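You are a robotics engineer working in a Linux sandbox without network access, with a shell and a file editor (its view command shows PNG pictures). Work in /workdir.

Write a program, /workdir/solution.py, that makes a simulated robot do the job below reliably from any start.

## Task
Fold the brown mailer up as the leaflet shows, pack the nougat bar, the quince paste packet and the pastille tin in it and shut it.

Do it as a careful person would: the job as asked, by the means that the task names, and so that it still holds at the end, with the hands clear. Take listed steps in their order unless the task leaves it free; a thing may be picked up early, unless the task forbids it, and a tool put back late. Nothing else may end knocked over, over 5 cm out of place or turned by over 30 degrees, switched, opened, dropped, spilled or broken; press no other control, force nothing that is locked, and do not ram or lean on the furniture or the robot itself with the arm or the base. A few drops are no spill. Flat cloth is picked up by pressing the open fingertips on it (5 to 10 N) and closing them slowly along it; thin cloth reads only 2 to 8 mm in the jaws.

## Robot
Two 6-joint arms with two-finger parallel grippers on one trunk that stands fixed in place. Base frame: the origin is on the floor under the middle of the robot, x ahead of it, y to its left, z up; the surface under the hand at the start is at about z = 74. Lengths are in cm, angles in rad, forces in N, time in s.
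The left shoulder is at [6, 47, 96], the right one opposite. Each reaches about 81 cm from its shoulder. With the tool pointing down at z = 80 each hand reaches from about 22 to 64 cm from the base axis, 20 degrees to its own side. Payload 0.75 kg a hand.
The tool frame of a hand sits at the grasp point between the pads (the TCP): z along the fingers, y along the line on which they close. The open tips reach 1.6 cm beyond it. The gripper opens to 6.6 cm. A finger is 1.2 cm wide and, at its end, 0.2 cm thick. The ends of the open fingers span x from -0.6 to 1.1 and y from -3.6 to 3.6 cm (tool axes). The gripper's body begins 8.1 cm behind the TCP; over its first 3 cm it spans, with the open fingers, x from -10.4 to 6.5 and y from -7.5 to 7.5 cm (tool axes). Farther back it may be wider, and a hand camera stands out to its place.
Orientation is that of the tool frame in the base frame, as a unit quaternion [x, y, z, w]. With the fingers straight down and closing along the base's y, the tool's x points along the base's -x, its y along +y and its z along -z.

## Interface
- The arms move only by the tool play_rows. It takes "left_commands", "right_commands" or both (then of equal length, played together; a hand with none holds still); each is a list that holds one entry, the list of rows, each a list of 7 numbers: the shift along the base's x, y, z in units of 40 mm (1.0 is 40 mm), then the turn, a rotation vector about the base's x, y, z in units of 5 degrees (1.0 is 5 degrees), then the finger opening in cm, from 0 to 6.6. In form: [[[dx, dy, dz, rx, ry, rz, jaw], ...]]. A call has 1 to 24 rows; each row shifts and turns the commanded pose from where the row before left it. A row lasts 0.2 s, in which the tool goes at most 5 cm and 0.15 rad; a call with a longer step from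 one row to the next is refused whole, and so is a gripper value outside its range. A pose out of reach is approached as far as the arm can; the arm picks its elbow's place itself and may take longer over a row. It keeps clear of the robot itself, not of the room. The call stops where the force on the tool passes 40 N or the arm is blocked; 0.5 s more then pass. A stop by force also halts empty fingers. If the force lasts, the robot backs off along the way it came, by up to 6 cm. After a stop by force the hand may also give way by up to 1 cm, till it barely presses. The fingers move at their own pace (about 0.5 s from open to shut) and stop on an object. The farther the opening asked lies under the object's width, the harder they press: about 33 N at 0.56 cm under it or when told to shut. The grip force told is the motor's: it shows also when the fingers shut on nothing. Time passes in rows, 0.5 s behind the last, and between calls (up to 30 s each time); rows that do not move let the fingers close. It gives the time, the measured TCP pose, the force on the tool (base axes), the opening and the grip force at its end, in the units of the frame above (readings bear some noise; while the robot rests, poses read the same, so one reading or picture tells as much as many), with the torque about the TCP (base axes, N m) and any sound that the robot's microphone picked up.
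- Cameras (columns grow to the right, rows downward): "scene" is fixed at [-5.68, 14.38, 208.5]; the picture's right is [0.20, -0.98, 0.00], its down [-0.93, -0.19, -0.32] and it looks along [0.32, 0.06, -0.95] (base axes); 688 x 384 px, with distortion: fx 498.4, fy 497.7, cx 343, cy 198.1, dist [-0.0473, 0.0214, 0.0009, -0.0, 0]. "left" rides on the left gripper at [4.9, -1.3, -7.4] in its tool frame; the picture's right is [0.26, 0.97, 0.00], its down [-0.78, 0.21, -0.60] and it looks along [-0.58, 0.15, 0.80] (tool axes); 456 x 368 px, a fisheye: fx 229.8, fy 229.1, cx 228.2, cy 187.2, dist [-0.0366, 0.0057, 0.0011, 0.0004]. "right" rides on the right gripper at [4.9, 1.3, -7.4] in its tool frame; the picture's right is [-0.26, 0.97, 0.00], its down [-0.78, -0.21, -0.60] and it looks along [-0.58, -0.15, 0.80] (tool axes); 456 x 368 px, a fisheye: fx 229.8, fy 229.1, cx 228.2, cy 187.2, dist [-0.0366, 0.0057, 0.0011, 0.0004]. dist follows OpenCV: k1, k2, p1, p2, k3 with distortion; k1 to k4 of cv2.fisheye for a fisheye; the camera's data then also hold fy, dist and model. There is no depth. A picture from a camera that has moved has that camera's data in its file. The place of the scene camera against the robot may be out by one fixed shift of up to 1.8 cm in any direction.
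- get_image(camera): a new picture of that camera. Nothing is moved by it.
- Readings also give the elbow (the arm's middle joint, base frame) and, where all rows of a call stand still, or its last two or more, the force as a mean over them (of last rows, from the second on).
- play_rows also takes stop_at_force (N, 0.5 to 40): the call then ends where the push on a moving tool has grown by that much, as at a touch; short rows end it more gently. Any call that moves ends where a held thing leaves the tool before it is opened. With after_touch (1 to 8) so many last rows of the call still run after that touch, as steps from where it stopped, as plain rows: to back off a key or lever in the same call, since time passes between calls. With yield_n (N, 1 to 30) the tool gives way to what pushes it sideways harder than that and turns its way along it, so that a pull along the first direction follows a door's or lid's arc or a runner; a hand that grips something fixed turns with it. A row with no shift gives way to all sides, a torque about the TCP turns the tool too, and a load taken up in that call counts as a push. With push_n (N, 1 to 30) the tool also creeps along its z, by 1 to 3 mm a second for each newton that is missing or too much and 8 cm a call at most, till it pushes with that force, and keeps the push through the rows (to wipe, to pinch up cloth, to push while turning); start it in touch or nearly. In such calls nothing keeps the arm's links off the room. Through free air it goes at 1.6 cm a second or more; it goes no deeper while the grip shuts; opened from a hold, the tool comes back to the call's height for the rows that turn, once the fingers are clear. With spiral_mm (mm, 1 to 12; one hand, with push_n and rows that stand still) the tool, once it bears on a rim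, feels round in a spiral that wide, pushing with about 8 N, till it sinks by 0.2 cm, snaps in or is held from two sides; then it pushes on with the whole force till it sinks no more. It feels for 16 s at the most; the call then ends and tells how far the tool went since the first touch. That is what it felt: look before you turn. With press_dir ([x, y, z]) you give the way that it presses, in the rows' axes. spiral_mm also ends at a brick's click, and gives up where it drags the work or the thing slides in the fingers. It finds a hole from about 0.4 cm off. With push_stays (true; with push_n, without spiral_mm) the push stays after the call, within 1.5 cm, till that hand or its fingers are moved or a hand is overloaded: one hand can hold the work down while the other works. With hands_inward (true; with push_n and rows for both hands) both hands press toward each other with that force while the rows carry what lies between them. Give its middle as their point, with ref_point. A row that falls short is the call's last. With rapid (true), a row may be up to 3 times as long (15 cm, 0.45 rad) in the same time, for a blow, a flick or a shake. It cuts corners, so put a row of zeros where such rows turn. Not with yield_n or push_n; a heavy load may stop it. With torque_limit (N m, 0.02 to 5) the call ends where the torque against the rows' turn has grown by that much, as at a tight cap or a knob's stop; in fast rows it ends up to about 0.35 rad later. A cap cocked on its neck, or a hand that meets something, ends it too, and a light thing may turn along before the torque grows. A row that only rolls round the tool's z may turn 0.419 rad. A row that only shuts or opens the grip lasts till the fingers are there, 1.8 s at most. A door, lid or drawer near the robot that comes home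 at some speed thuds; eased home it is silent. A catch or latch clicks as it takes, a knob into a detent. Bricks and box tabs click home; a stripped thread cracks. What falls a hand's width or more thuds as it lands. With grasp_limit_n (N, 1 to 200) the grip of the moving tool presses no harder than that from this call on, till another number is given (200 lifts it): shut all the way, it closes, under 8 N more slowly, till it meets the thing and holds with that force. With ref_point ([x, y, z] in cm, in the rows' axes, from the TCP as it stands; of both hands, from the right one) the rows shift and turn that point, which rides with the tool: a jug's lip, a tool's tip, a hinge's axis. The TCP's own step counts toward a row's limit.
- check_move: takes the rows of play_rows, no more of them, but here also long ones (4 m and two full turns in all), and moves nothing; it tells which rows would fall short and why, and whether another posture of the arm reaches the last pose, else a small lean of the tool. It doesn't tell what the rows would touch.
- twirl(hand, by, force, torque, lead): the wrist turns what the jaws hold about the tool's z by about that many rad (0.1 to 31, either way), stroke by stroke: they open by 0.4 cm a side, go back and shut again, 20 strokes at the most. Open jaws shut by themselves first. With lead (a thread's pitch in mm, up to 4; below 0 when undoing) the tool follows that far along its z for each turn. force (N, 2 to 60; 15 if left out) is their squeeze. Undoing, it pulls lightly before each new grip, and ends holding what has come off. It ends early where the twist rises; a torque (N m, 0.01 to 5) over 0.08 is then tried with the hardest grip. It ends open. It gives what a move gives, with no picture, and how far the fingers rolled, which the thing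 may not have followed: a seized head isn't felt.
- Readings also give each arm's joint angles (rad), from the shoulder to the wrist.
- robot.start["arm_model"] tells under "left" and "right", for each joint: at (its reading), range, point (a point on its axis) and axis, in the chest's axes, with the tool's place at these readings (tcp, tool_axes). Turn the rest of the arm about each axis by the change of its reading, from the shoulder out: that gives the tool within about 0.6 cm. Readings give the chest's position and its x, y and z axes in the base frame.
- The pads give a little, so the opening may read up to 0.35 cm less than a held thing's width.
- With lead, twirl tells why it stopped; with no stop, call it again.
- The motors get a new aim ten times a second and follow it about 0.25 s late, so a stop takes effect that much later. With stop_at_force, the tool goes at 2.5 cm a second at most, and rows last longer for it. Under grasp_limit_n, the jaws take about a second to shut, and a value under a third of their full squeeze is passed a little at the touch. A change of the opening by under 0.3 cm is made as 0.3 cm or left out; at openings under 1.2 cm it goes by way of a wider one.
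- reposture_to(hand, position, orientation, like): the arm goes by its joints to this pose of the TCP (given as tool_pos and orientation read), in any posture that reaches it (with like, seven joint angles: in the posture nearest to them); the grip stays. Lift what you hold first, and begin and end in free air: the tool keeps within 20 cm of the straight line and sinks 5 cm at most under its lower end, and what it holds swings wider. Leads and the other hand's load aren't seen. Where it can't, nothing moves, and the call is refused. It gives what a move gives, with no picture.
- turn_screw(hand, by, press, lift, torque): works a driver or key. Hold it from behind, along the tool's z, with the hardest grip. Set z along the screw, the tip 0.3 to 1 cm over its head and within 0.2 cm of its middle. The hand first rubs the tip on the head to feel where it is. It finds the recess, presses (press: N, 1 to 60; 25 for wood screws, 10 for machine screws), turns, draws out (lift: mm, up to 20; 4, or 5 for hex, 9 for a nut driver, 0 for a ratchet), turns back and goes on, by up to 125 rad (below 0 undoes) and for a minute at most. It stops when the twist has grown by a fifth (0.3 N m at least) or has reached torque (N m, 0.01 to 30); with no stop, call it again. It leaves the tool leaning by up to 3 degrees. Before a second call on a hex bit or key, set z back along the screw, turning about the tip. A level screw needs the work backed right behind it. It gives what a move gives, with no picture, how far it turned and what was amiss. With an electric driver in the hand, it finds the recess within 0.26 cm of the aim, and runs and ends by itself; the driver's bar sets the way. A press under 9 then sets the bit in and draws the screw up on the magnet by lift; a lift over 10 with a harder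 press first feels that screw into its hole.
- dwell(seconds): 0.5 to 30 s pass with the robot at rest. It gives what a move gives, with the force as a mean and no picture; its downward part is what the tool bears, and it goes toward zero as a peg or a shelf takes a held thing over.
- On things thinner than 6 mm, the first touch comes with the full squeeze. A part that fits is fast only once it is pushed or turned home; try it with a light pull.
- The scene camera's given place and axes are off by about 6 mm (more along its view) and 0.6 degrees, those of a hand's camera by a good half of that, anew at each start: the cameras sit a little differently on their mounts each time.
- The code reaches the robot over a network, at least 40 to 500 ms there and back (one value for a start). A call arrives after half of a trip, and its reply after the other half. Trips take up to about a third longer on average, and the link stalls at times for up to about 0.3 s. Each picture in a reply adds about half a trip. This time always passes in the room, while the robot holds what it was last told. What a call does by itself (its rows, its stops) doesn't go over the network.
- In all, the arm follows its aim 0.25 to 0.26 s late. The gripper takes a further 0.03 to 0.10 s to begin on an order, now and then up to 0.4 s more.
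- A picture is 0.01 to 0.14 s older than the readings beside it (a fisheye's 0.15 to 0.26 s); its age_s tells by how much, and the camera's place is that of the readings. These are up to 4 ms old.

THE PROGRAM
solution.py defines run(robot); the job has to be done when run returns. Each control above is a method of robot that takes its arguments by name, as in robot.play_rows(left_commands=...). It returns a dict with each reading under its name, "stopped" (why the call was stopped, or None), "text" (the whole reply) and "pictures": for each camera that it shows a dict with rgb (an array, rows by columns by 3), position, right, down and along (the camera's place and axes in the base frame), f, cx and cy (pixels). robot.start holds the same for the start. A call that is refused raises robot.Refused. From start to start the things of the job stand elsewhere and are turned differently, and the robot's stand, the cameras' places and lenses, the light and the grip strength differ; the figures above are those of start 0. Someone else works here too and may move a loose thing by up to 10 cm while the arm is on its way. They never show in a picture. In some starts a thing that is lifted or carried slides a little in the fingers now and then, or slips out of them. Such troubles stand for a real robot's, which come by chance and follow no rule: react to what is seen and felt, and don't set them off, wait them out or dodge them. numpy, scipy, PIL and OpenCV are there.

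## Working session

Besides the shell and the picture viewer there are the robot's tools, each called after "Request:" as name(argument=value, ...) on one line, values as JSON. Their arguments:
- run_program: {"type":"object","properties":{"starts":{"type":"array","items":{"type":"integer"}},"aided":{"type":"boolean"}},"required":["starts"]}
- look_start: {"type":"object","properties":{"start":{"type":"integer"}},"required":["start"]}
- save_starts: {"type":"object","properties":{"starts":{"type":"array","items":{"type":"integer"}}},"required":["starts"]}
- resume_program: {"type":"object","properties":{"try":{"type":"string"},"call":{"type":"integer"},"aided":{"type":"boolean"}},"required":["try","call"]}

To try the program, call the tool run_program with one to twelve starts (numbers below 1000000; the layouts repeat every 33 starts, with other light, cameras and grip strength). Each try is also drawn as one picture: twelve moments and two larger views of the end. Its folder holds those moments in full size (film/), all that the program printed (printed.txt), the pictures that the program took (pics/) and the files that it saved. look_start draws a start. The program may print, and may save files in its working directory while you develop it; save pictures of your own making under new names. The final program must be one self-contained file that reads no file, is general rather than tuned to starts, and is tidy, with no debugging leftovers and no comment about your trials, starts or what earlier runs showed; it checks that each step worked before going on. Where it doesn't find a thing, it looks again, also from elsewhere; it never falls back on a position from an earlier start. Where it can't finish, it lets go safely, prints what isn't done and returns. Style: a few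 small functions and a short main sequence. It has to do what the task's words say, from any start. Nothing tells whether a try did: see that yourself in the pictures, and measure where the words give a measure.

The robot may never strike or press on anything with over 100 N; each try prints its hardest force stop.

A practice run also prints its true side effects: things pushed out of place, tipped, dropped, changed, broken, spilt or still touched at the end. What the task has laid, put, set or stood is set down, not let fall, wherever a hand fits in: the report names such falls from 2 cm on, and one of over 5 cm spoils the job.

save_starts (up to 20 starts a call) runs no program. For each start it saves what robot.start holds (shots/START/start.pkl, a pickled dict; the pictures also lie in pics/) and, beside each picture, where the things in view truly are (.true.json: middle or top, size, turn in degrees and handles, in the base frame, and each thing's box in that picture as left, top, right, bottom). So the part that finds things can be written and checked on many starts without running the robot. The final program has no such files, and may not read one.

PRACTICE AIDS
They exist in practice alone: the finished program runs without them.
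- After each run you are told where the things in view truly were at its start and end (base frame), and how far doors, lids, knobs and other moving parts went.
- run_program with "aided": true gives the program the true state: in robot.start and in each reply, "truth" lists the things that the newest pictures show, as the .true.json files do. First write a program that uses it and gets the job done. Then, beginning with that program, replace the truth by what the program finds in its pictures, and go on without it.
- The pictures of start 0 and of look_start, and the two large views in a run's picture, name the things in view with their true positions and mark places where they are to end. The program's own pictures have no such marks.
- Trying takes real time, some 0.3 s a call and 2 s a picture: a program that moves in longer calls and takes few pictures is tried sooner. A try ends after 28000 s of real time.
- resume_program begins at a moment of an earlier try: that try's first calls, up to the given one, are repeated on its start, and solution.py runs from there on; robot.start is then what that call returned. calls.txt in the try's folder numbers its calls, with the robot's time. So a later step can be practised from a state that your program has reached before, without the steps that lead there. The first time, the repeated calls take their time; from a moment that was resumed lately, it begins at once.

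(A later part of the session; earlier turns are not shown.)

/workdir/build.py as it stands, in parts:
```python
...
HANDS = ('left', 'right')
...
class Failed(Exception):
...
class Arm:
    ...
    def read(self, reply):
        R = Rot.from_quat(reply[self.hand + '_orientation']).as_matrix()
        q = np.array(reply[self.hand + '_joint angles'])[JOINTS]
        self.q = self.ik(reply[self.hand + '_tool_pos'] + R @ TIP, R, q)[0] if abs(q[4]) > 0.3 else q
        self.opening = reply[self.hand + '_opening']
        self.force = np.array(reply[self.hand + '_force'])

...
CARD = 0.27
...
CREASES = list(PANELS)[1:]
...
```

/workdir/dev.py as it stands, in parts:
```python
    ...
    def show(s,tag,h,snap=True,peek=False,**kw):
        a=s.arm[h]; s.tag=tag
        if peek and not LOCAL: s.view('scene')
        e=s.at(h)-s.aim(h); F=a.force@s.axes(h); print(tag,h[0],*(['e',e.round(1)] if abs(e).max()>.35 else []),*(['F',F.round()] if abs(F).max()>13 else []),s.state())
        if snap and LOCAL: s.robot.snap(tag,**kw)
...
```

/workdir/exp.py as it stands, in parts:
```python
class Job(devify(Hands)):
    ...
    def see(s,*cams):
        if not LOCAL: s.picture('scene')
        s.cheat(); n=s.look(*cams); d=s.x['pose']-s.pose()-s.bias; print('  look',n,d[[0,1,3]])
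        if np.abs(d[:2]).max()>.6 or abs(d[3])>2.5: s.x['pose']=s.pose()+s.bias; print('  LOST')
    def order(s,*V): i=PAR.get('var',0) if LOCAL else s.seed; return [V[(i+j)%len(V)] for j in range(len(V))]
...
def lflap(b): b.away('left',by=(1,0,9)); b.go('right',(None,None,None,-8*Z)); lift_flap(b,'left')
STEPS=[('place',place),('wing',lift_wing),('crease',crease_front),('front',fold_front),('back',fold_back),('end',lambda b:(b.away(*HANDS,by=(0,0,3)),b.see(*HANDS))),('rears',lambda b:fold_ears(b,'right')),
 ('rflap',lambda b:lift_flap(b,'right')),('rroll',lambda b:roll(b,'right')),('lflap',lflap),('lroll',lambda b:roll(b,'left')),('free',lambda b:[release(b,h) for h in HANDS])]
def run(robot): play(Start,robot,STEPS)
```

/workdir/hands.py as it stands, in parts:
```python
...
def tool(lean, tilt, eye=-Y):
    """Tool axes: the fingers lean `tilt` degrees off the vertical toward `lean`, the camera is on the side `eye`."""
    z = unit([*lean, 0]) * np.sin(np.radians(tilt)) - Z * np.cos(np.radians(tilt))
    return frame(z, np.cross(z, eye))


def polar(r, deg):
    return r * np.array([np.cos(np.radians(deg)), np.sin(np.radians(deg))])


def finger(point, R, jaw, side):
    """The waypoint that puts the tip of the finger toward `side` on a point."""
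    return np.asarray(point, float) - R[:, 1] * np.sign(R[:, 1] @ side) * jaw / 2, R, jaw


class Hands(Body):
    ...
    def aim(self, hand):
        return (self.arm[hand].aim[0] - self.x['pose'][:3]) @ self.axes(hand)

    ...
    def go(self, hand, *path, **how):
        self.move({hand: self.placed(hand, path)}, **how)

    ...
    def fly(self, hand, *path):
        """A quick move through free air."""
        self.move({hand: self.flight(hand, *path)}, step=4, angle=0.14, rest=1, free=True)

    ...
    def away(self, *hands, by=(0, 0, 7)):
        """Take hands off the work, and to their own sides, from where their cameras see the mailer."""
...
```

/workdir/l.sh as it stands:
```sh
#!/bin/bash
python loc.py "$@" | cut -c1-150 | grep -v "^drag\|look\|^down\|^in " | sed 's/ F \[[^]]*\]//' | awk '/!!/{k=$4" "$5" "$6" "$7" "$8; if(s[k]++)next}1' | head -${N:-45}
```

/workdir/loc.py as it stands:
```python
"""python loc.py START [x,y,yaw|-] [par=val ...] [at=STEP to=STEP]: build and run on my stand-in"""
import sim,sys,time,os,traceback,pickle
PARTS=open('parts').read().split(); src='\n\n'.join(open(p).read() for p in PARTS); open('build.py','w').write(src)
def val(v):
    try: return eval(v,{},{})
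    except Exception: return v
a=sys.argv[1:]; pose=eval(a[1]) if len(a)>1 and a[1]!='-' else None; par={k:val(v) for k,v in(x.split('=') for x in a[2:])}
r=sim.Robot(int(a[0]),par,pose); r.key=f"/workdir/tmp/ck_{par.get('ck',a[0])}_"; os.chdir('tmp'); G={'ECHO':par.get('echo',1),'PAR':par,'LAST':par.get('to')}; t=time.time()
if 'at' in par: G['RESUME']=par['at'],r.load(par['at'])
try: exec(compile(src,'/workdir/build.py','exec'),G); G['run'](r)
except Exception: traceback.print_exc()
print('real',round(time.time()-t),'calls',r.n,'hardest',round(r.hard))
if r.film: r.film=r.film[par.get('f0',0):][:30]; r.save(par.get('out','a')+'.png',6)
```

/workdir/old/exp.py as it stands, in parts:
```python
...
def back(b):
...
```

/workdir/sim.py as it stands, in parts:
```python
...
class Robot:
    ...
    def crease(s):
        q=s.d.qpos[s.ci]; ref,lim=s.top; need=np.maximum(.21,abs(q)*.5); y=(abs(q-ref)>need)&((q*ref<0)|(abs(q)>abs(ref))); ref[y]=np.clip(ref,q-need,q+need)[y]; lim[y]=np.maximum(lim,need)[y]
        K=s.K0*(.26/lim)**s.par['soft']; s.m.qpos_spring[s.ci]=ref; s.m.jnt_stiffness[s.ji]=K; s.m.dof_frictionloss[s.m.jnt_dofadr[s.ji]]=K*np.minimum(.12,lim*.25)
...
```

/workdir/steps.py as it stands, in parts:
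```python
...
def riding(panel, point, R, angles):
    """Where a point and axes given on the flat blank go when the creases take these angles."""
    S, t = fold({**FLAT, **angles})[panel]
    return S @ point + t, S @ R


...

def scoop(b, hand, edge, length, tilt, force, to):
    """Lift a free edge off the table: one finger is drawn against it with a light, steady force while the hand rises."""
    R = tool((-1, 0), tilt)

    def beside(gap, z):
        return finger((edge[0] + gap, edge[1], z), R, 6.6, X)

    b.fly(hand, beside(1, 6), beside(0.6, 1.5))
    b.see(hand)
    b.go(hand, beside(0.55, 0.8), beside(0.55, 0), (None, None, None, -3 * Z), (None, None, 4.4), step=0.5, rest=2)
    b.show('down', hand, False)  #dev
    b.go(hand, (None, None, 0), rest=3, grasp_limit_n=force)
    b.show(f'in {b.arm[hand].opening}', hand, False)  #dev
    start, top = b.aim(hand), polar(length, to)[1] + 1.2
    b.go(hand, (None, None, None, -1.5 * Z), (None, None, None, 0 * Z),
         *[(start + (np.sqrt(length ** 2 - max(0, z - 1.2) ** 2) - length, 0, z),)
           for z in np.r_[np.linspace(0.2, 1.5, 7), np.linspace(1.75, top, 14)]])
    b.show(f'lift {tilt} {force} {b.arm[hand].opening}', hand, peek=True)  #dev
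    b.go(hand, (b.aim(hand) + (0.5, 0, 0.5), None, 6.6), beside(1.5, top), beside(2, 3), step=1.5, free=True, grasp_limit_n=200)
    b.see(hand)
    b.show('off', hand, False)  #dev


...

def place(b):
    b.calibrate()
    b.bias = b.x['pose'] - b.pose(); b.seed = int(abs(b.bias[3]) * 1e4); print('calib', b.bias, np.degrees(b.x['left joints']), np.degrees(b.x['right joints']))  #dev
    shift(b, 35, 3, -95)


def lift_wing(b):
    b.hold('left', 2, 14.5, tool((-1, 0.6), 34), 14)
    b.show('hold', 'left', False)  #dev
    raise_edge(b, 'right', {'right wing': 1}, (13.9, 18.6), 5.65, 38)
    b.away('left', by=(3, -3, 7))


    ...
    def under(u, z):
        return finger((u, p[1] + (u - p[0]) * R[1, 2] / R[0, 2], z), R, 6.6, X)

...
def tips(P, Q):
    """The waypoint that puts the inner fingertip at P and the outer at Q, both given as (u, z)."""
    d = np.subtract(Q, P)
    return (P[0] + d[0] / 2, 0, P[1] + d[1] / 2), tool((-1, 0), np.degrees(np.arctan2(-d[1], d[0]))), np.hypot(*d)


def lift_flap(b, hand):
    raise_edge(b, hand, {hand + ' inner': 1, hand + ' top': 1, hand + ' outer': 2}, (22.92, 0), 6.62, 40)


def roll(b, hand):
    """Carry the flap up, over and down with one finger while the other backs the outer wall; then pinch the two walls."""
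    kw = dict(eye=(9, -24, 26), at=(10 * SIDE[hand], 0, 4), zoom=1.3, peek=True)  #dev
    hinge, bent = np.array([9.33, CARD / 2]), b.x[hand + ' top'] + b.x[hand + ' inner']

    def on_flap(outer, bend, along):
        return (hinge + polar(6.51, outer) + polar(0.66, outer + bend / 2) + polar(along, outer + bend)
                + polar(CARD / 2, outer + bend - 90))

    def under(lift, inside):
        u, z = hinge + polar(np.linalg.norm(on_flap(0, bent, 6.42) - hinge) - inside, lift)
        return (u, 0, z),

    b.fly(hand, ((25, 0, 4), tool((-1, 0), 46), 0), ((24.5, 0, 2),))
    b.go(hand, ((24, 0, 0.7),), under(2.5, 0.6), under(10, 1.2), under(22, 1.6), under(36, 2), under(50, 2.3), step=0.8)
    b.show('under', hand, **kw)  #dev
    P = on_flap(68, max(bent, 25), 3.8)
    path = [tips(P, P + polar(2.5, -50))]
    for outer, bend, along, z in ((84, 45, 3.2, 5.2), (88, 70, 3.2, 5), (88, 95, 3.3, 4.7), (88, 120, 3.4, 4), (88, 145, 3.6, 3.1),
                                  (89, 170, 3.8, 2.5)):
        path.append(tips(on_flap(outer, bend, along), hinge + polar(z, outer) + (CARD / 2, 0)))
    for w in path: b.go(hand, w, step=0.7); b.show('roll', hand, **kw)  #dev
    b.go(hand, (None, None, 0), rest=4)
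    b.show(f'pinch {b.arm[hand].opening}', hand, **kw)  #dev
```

View /workdir/runs/025_start125/film.png

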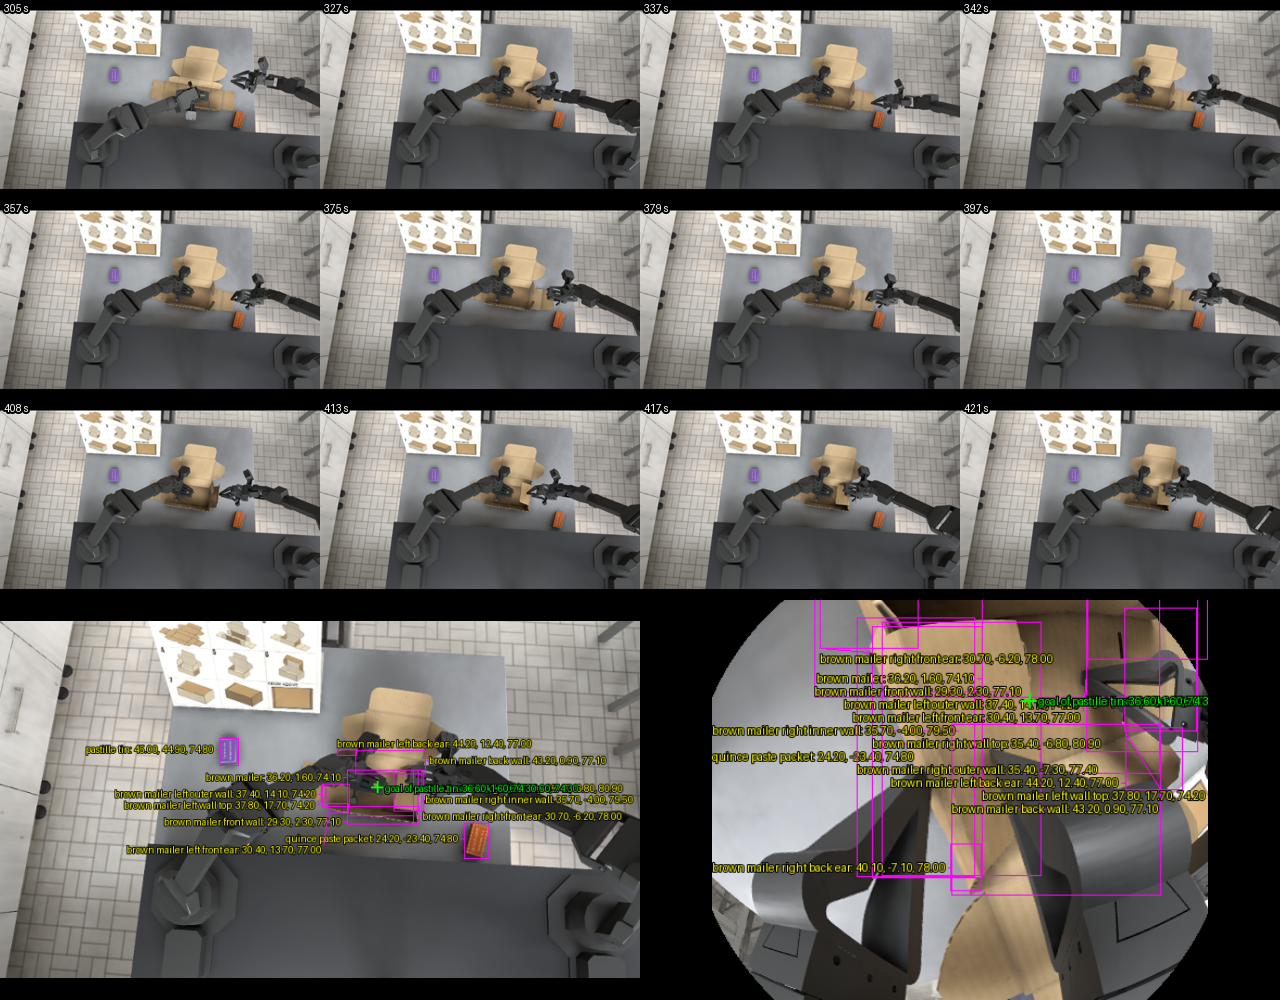

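```bash
cd /workdir
python - <<'E'
s=open('steps.py').read()
a=s.index("def scoop("); b=s.index("def place(")
s=s[:a]+'''def scoop(b, hand, edge, way, tilt, force):
    """Lift a free edge off the table and carry it along a way of (u, z, jaw).

    The outer finger is drawn against the edge with a light, steady force while the hand rises."""
    R, (u, v) = tool((-1, 0), tilt), edge

    def outer(u, z, jaw):
        return finger((u, v, z), R, jaw, X)

    b.fly(hand, outer(u + 1, 6, 6.6), outer(u + 0.6, 1.5, 6.6))
    b.see(hand)
    b.go(hand, outer(u + 0.55, 0.8, 6.6), outer(u + 0.55, 0, 6.6), (None, None, None, -3 * Z), outer(u - 0.5, 0, 4.4),
         step=0.5, rest=2)
    b.show('down', hand, False)  #dev
    start = b.aim(hand)
    b.go(hand, (None, None, 2.4), rest=3, grasp_limit_n=force)
    b.show(f'in {b.arm[hand].opening}', hand, False)  #dev
    b.go(hand, (None, None, None, -1.5 * Z), (None, None, None, 0 * Z), *[(start + z * Z,) for z in np.linspace(0.2, 1.4, 7)],
         *[outer(*w) for w in way[:3]], step=0.5)
    b.show(f'lift {tilt} {force} {b.arm[hand].opening}', hand, peek=True)  #dev
    b.go(hand, *[outer(*w) for w in way[3:]], step=1.8, grasp_limit_n=200)


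def raise_edge(b, hand, crease, edge, way):
    for tilt, force in b.order((14, 4), (20, 6), (12, 6), (20, 4), (14, 8), (24, 5), (14, 3), (20, 8)):
        scoop(b, hand, edge, way, tilt, force)
        b.see(hand)
        b.show('off', hand)  #dev
        if b.x[crease] > 18:
            return
    raise Failed(f'the {crease} panel could not be lifted')


'''+s[b:]
s=s.replace("raise_edge(b, 'right', {'right wing': 1}, (13.9, 18.6), 5.65, 38)","""raise_edge(b, 'right', 'right wing', (13.9, 18.6),
               [(12.3, 2.6, 2.4), (12, 3.4, 2.4), (11.6, 4.1, 2.4), (10.6, 4.4, 4), (13, 4, 6), (16.5, 5, 6.6)])""")
a=s.index("def lift_flap("); b=s.index("def roll(")
s=s[:a]+'''def lift_flap(b, hand):
    arc = [(*polar(r, a) + (9.33, 0), jaw) for r, a, jaw in (
        (12, 14, 2.4), (11.9, 21, 2.4), (11.7, 28, 2.4), (11.3, 45, 2.4), (10.8, 65, 4), (10.4, 85, 6), (10, 107, 6.6),
        (10.4, 85, 6.6), (11, 65, 6.6), (14, 48, 6.6), (19, 55, 6.6))]
    raise_edge(b, hand, hand + ' outer', (22.92, 0), arc)


def square_walls(b, hand):
    """Stand the front and back walls upright: lay the fingers on the folded ears and draw these together and down."""
    R = tool((-1, 0), 65, X)
    b.fly(hand, ((10, 0, 11), R, 6.2), ((7.9, 0, 8.5),))
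    b.see(hand)
    b.go(hand, ((7.9, 0, 6.6),), (None, None, None, -4 * Z), step=0.7)
    b.show('on ears', hand, peek=True, eye=(-9, -24, 26), at=(-10, 0, 4), zoom=1.3)  #dev
    b.go(hand, ((6.6, 0, 6.1), None, 4, -5 * Z), ((5.4, 0, 5.5), None, 1.8, -8 * Z), ((5.2, 0, 5.2), None, 0, -12 * Z), step=0.4, rest=2)
    b.show(f'squared {b.arm[hand].opening}', hand, peek=True, eye=(-9, -24, 26), at=(-10, 0, 4), zoom=1.3)  #dev


'''+s[b:]
a=s.index("    def under(lift, inside):"); b=s.index("    for outer, bend, along, z in")
s=s[:a]+'''    P = on_flap(b.x[hand + ' outer'], bent, 3.8)
    b.fly(hand, tips(P + (5, 0), P + (5, 0) + polar(2, -50)), tips(P + (2, -1), P + (2, -1) + polar(2, -50)))
    path = [tips(P, P + polar(2, -50)) for P in (P, on_flap(72, max(bent, 25), 3.6))]
'''+s[b:]
open('steps.py','w').write(s)
s=open('exp.py').read()
s=s.replace("('end',lambda b:(b.away(*HANDS,by=(0,0,3)),b.see(*HANDS))),","('end',lambda b:(b.away(*HANDS,by=(0,0,3)),b.see(*HANDS))),('lears',lears),")
s=s.replace("('rroll',","('square',lambda b:(b.away('left',by=(1,0,10)),square_walls(b,'left'))),('rroll',")
open('exp.py','w').write(s)
E
N=100 ./l.sh 6 - at=end f0=6
```

```text
== end 76 149
== lears 81 152
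hold r  
   !! call 9: right d405 touches lid
ear l  B=75 Lbe=138
ear l  F=81 B=70 Lfe=139 Lbe=76
out l  F=77 Lfe=76
== rears 93 182
hold l  Lfe=71
   !! call 21: left d405 touches lid
ear r  B=76 Rbe=136
ear r  F=82 B=70 Rfe=137 Rbe=75
out r  F=77 Rfe=75
== rflap 103 206
lift 14 4 2.43 r  Rt=12 Ri=44
   !! call 34: near left rail / right finger1 2
off r  Ri=27
lift 20 6 2.4 r  Ro=13 Rt=12 Ri=27
off r  F=73 B=68 Ro=41 Rt=23
== square 121 242
on ears l  
squared 0 l  F=87 B=91 Ro=14 Lfe=95 Rbe=79 Lbe=108
== rroll 129 260
roll r  Rt=41 Ri=46 Rbe=76
roll r  B=88 Ro=39 Rt=53 Rfe=82 Rbe=83 Lbe=111
roll r e [-0.1  0.2  1.1]  Ro=35 Rt=66 Ri=59 Rfe=104 Lfe=98 Rbe=105
roll r e [-0.3  0.3  1.4]  Rfe=112 Rbe=113 Lbe=114
roll r e [-0.5  0.4  1.7]  Ro=37 Rfe=108 Rbe=109
   !! call 60: force in row 1
FAILED a move was stopped: force in row 1
failed r  Rfe=101 Rbe=101
time 274.1
real 17 calls 60 hardest 42
```

View /workdir/tmp/a.png

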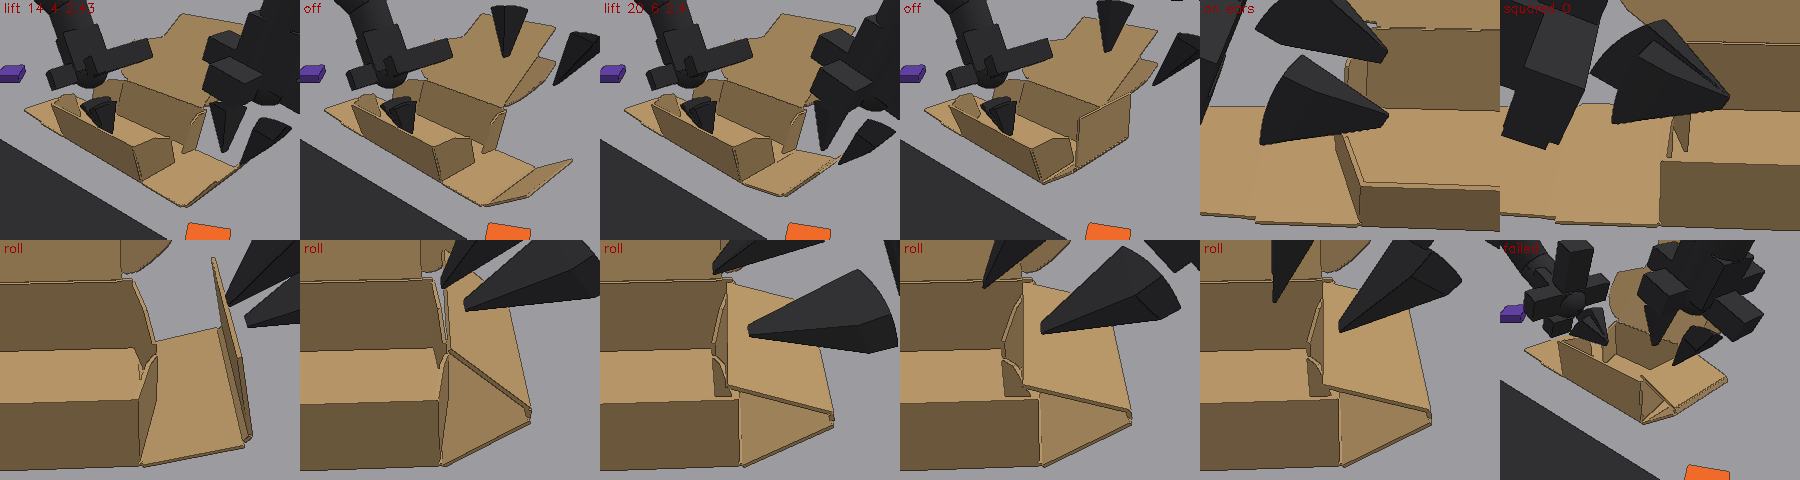

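```bash
cd /workdir; python - <<'E'
s=open('steps.py').read()
a=s.index("def scoop("); b=s.index("def place(")
s=s[:a]+'''def scoop(b, hand, edge, length, to, tilt, force):
    """Bend a panel up from the table: the outer finger is drawn against its edge with a light, steady force and rises."""
    R, (u, v) = tool((-1, 0), tilt), edge

    def outer(out, z, jaw):
        return finger((u + out, v, z), R, jaw, X)

    b.fly(hand, outer(1, 6, 6.6), outer(0.6, 1.5, 6.6))
    b.see(hand)
    b.go(hand, outer(0.55, 0.8, 6.6), outer(0.55, 0, 6.6), (None, None, None, -3 * Z), outer(-0.5, 0, 4.4), step=0.5, rest=2)
    b.show('down', hand, False)  #dev
    start = b.aim(hand)
    b.go(hand, (None, None, 2.4), rest=3, grasp_limit_n=force)
    b.show(f'in {b.arm[hand].opening}', hand, False)  #dev
    arc = [polar(length, a) - (length + 0.9, 0.2) for a in np.linspace(32, to, 5)]
    b.go(hand, (None, None, None, -1.5 * Z), (None, None, None, 0 * Z), *[(start + z * Z,) for z in np.linspace(0.2, 1.4, 7)],
         *[outer(*p, 2.4) for p in arc], step=0.6)
    b.show(f'lift {tilt} {force} {b.arm[hand].opening}', hand, peek=True)  #dev
    b.go(hand, outer(*arc[-1], 4), outer(0, arc[-1][1], 6), outer(3, arc[-1][1] + 1, 6.6), free=True, grasp_limit_n=200)


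def raise_edge(b, hand, panel, edge, length, to):
    for tilt, force in b.order((14, 4), (20, 6), (12, 6), (20, 4), (14, 8), (24, 5), (14, 3), (20, 8)):
        scoop(b, hand, edge, length, to, tilt, force)
        b.see(hand)
        b.show('off', hand)  #dev
        if riding(panel, (*edge, 0), np.eye(3), {c: b.x[c] for c in CREASES if c.startswith('right')} if hand == 'right' else
                  {c.replace('left', 'right'): b.x[c] for c in CREASES if c.startswith('left')})[0][2] > 1.3:
            return
    raise Failed(f'the {panel} panel could not be lifted')


'''+s[b:]
a=s.index("    raise_edge(b, 'right', 'right wing'"); b=s.index("    b.away('left', by=(3, -3, 7))")
s=s[:a]+"    raise_edge(b, 'right', 'right wing', (13.9, 18.6), 5.65, 48)\n"+s[b:]
a=s.index("def lift_flap("); b=s.index("def square_walls(")
s=s[:a]+'''def lift_flap(b, hand):
    raise_edge(b, hand, 'right inner', (22.92, 0), 6.42, 58)


def on_flap(outer, bend, along):
    """A place (u, z) on the outside of the inner wall, `along` from its crease."""
    return ((9.33, CARD / 2) + polar(6.51, outer) + polar(0.66, outer + bend / 2) + polar(along, outer + bend)
            + polar(CARD / 2, outer + bend - 90))


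def round_wall(r, a):
    """The waypoint that puts the shut fingertips at this distance and angle from the outer wall's crease."""
    u, z = polar(r, a)
    return (9.5 + u, 0, z + CARD / 2), tool((-1, 0), 48), 0


def raise_wall(b, hand):
    """Get under the flap's edge and swing it up; then push the outer wall itself upright, and let it spring back."""
    chord = np.linalg.norm(on_flap(0, b.x[hand + ' top'] + b.x[hand + ' inner'], 6.42) - (9.5, 0))
    b.fly(hand, round_wall(16, 15), round_wall(15, 7))
    b.go(hand, round_wall(14.5, 2.3), *[round_wall(chord - d, a) for d, a in (
        (0.6, 2.5), (1.2, 10), (1.6, 22), (2, 36), (2.3, 50), (2.4, 65), (2.4, 80), (2.4, 92))], step=1)
    b.show('swung', hand, peek=True)  #dev
    b.go(hand, round_wall(10.5, 65), round_wall(9.5, 40), round_wall(7.5, 25), *[round_wall(5.6, a) for a in (28, 45, 60, 75, 88, 100)], step=1.3)
    b.show('pushed', hand, peek=True)  #dev
    b.go(hand, round_wall(5.6, 80), round_wall(5.6, 55))
    b.show('back', hand, peek=True)  #dev


'''+s[b:]
a=s.index("    hinge, bent = np.array([9.33"); b=s.index("    for outer, bend, along, z in")
s=s[:a]+"    path = [round_wall(5.8, 70), round_wall(6, 88)]\n"+s[b:]
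s=s.replace("((84, 45, 3.2, 5.2), (88, 70, 3.2, 5),","((88, 45, 3, 5.8), (88, 70, 3.2, 5.2),").replace("hinge + polar(z, outer) + (CARD / 2, 0)","polar(z, outer) + (9.5, CARD / 2)")
open('steps.py','w').write(s)
s=open('exp.py').read()
s=s.replace("('square',","('rwall',lambda b:raise_wall(b,'right')),('square',").replace("('lroll',","('lwall',lambda b:raise_wall(b,'left')),('lroll',")
open('exp.py','w').write(s)
E
N=100 ./l.sh 6 - at=rflap
```

```text
== rflap 103 206
lift 14 4 2.8 r e [ 0.4 -0.1  0.5]  Rt=8 Ri=52
off r  Rt=3 Ri=33
== rwall 112 222
swung r  F=73 Ro=69 Rt=15 Ri=42 Rfe=82 Rbe=80
pushed r  B=65 Ro=98 Rt=8 Ri=32 Rfe=112 Rbe=107
back r  F=70 Ro=57 Rfe=75 Rbe=75
== square 117 240
on ears l  
squared 0 l  F=93 B=93 Rfe=89 Lfe=103 Rbe=89 Lbe=108
== rroll 125 257
roll r  lid=-39 Ro=68 Rt=1 Ri=23
roll r  lid=-45 Ro=84 Rt=-28 Ri=12 Rw=32
roll r e [ 0.7  0.  -0.6] t10 lid=-52 Ro=91 Lo=10 Rt=-40 Lfe=108 Lbe=124
roll r e [ 0.7  0.1 -0.5] box[-0.1 -1.7 -0.2]t7 Lo=7 Rt=-32 Ri=15 Lfe=122 Lbe=128
   !! call 27: left rail touches left wing
roll r e [ 0.6 -0.1 -0.5] box[-0.1 -2.8  0.5]t2 lid=-46 Lo=2 Rt=-13 Ri=20 Lfe=126 Lbe=132
roll r e [0.4 0.  0.3] box[-0.2 -3.3  0.4] Rt=-7 Lfe=129 Lw=-6
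   !! call 29: right d405 touches right wing
roll r e [-0.1  0.4  1. ] box[-0.2 -3.4  0.2] Rt=-14 Ri=22
roll r e [-0.2  0.4  0.5] box[-0.2 -3.4  0.2] lid=-50 Ro=86 Ri=30 Rw=13
pinch 0 r e [-0.2  0.4  0.4] box[-0.2 -3.4  0.3] Ro=81 Lfe=131
== lflap 134 270
   !! call 32: right rail touches right inner
lift 14 4 2.41 l box[ 0.   0.6 -0.4] Ro=81 Lt=29 Li=29
off l  Rt=-12 Lt=18 Li=18
== lwall 147 294
swung l  F=74 B=68 Lo=72 Lt=26 Li=25 Lfe=83 Lbe=81
pushed l box[-0.   0.4  0. ] Ro=84 Lo=95 Rt=-9 Lt=17 Li=18 Lfe=104 Lbe=101
back l box[-0.   0.5  0.3] Lo=54 Lfe=76 Lbe=76
== lroll 152 311
roll l box[-0.   0.5  0.5] Lo=65 Lfe=80
roll l box[-0.   0.5  0.5] Lo=83 Lfe=87 Lbe=86
roll l box[-0.   0.7  0.6]t11 Ro=94 Lo=91 Rfe=103 Lfe=92 Rbe=100 Lbe=93
roll l box[-0.   1.   0.5]t8 F=66 B=65 Lo=101 Rt=-6 Lfe=115 Lbe=114
roll l box[0.2 2.  0.2]t3 lid=-39 Ro=99 Rt=-9 Ri=33 Rfe=109 Rbe=108
roll l box[0.2 2.4 0.3] F=63 B=61
roll l box[0.2 2.4 0.3] Lfe=107 Lbe=107
roll l box[0.2 2.4 0.3] Lo=91 Lfe=92 Lbe=92
pinch 0 l box[0.2 2.4 0.3] Lo=84 Lfe=86 Lbe=86
== free 161 323
open l box[0.2 2.4 0.1] Lo=99 Lfe=109 Lbe=108
out l box[ 0.3  2.1 -0.3] Ro=96 Lo=57 Rfe=102 Lfe=76 Rbe=101 Lbe=76
open r e [ 0.8 -0.4 -1.1] box[-1.  -4.9  4.3] Ro=69 Lo=50 Rt=-12 Ri=36 Rfe=78 Rbe=77
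out r box[-1.  -5.6  5.4] Ro=58 Rt=-15 Ri=33 Rfe=75
== last 171 334
time 333.9
real 37 calls 68 hardest 29
```

```bash
cd /workdir && ls && wc -l parts/* *.py 2>/dev/null | tail -40
```

```text
build.py
cam.py
comp.py
dev.py
exp.py
exp2.py
exp_.py
fake.py
fing.py
fing2.py
fing3.py
fitfric.py
fitk.py
hands.py
jt.py
kin.py
l.sh
lg.sh
lib0.py
loc.py
log.txt
mk.py
mont.py
motion.py
old
parts
pics
pnp.py
prim.py
rq.py
runs
shots
sim.py
solution.py
start0
steps.py
tmp
top.py
vision.py
vt.py
   866 build.py
    22 cam.py
    25 comp.py
    70 dev.py
    16 exp.py
    98 exp2.py
    98 exp_.py
    37 fake.py
    25 fing.py
    43 fing2.py
    11 fing3.py
    22 fitfric.py
    17 fitk.py
    98 hands.py
    15 jt.py
    25 kin.py
    80 lib0.py
    13 loc.py
     8 mk.py
    15 mont.py
   199 motion.py
    51 pnp.py
    36 prim.py
    10 rq.py
   188 sim.py
   846 solution.py
   245 steps.py
    12 top.py
   228 vision.py
    22 vt.py
  3441 total
```

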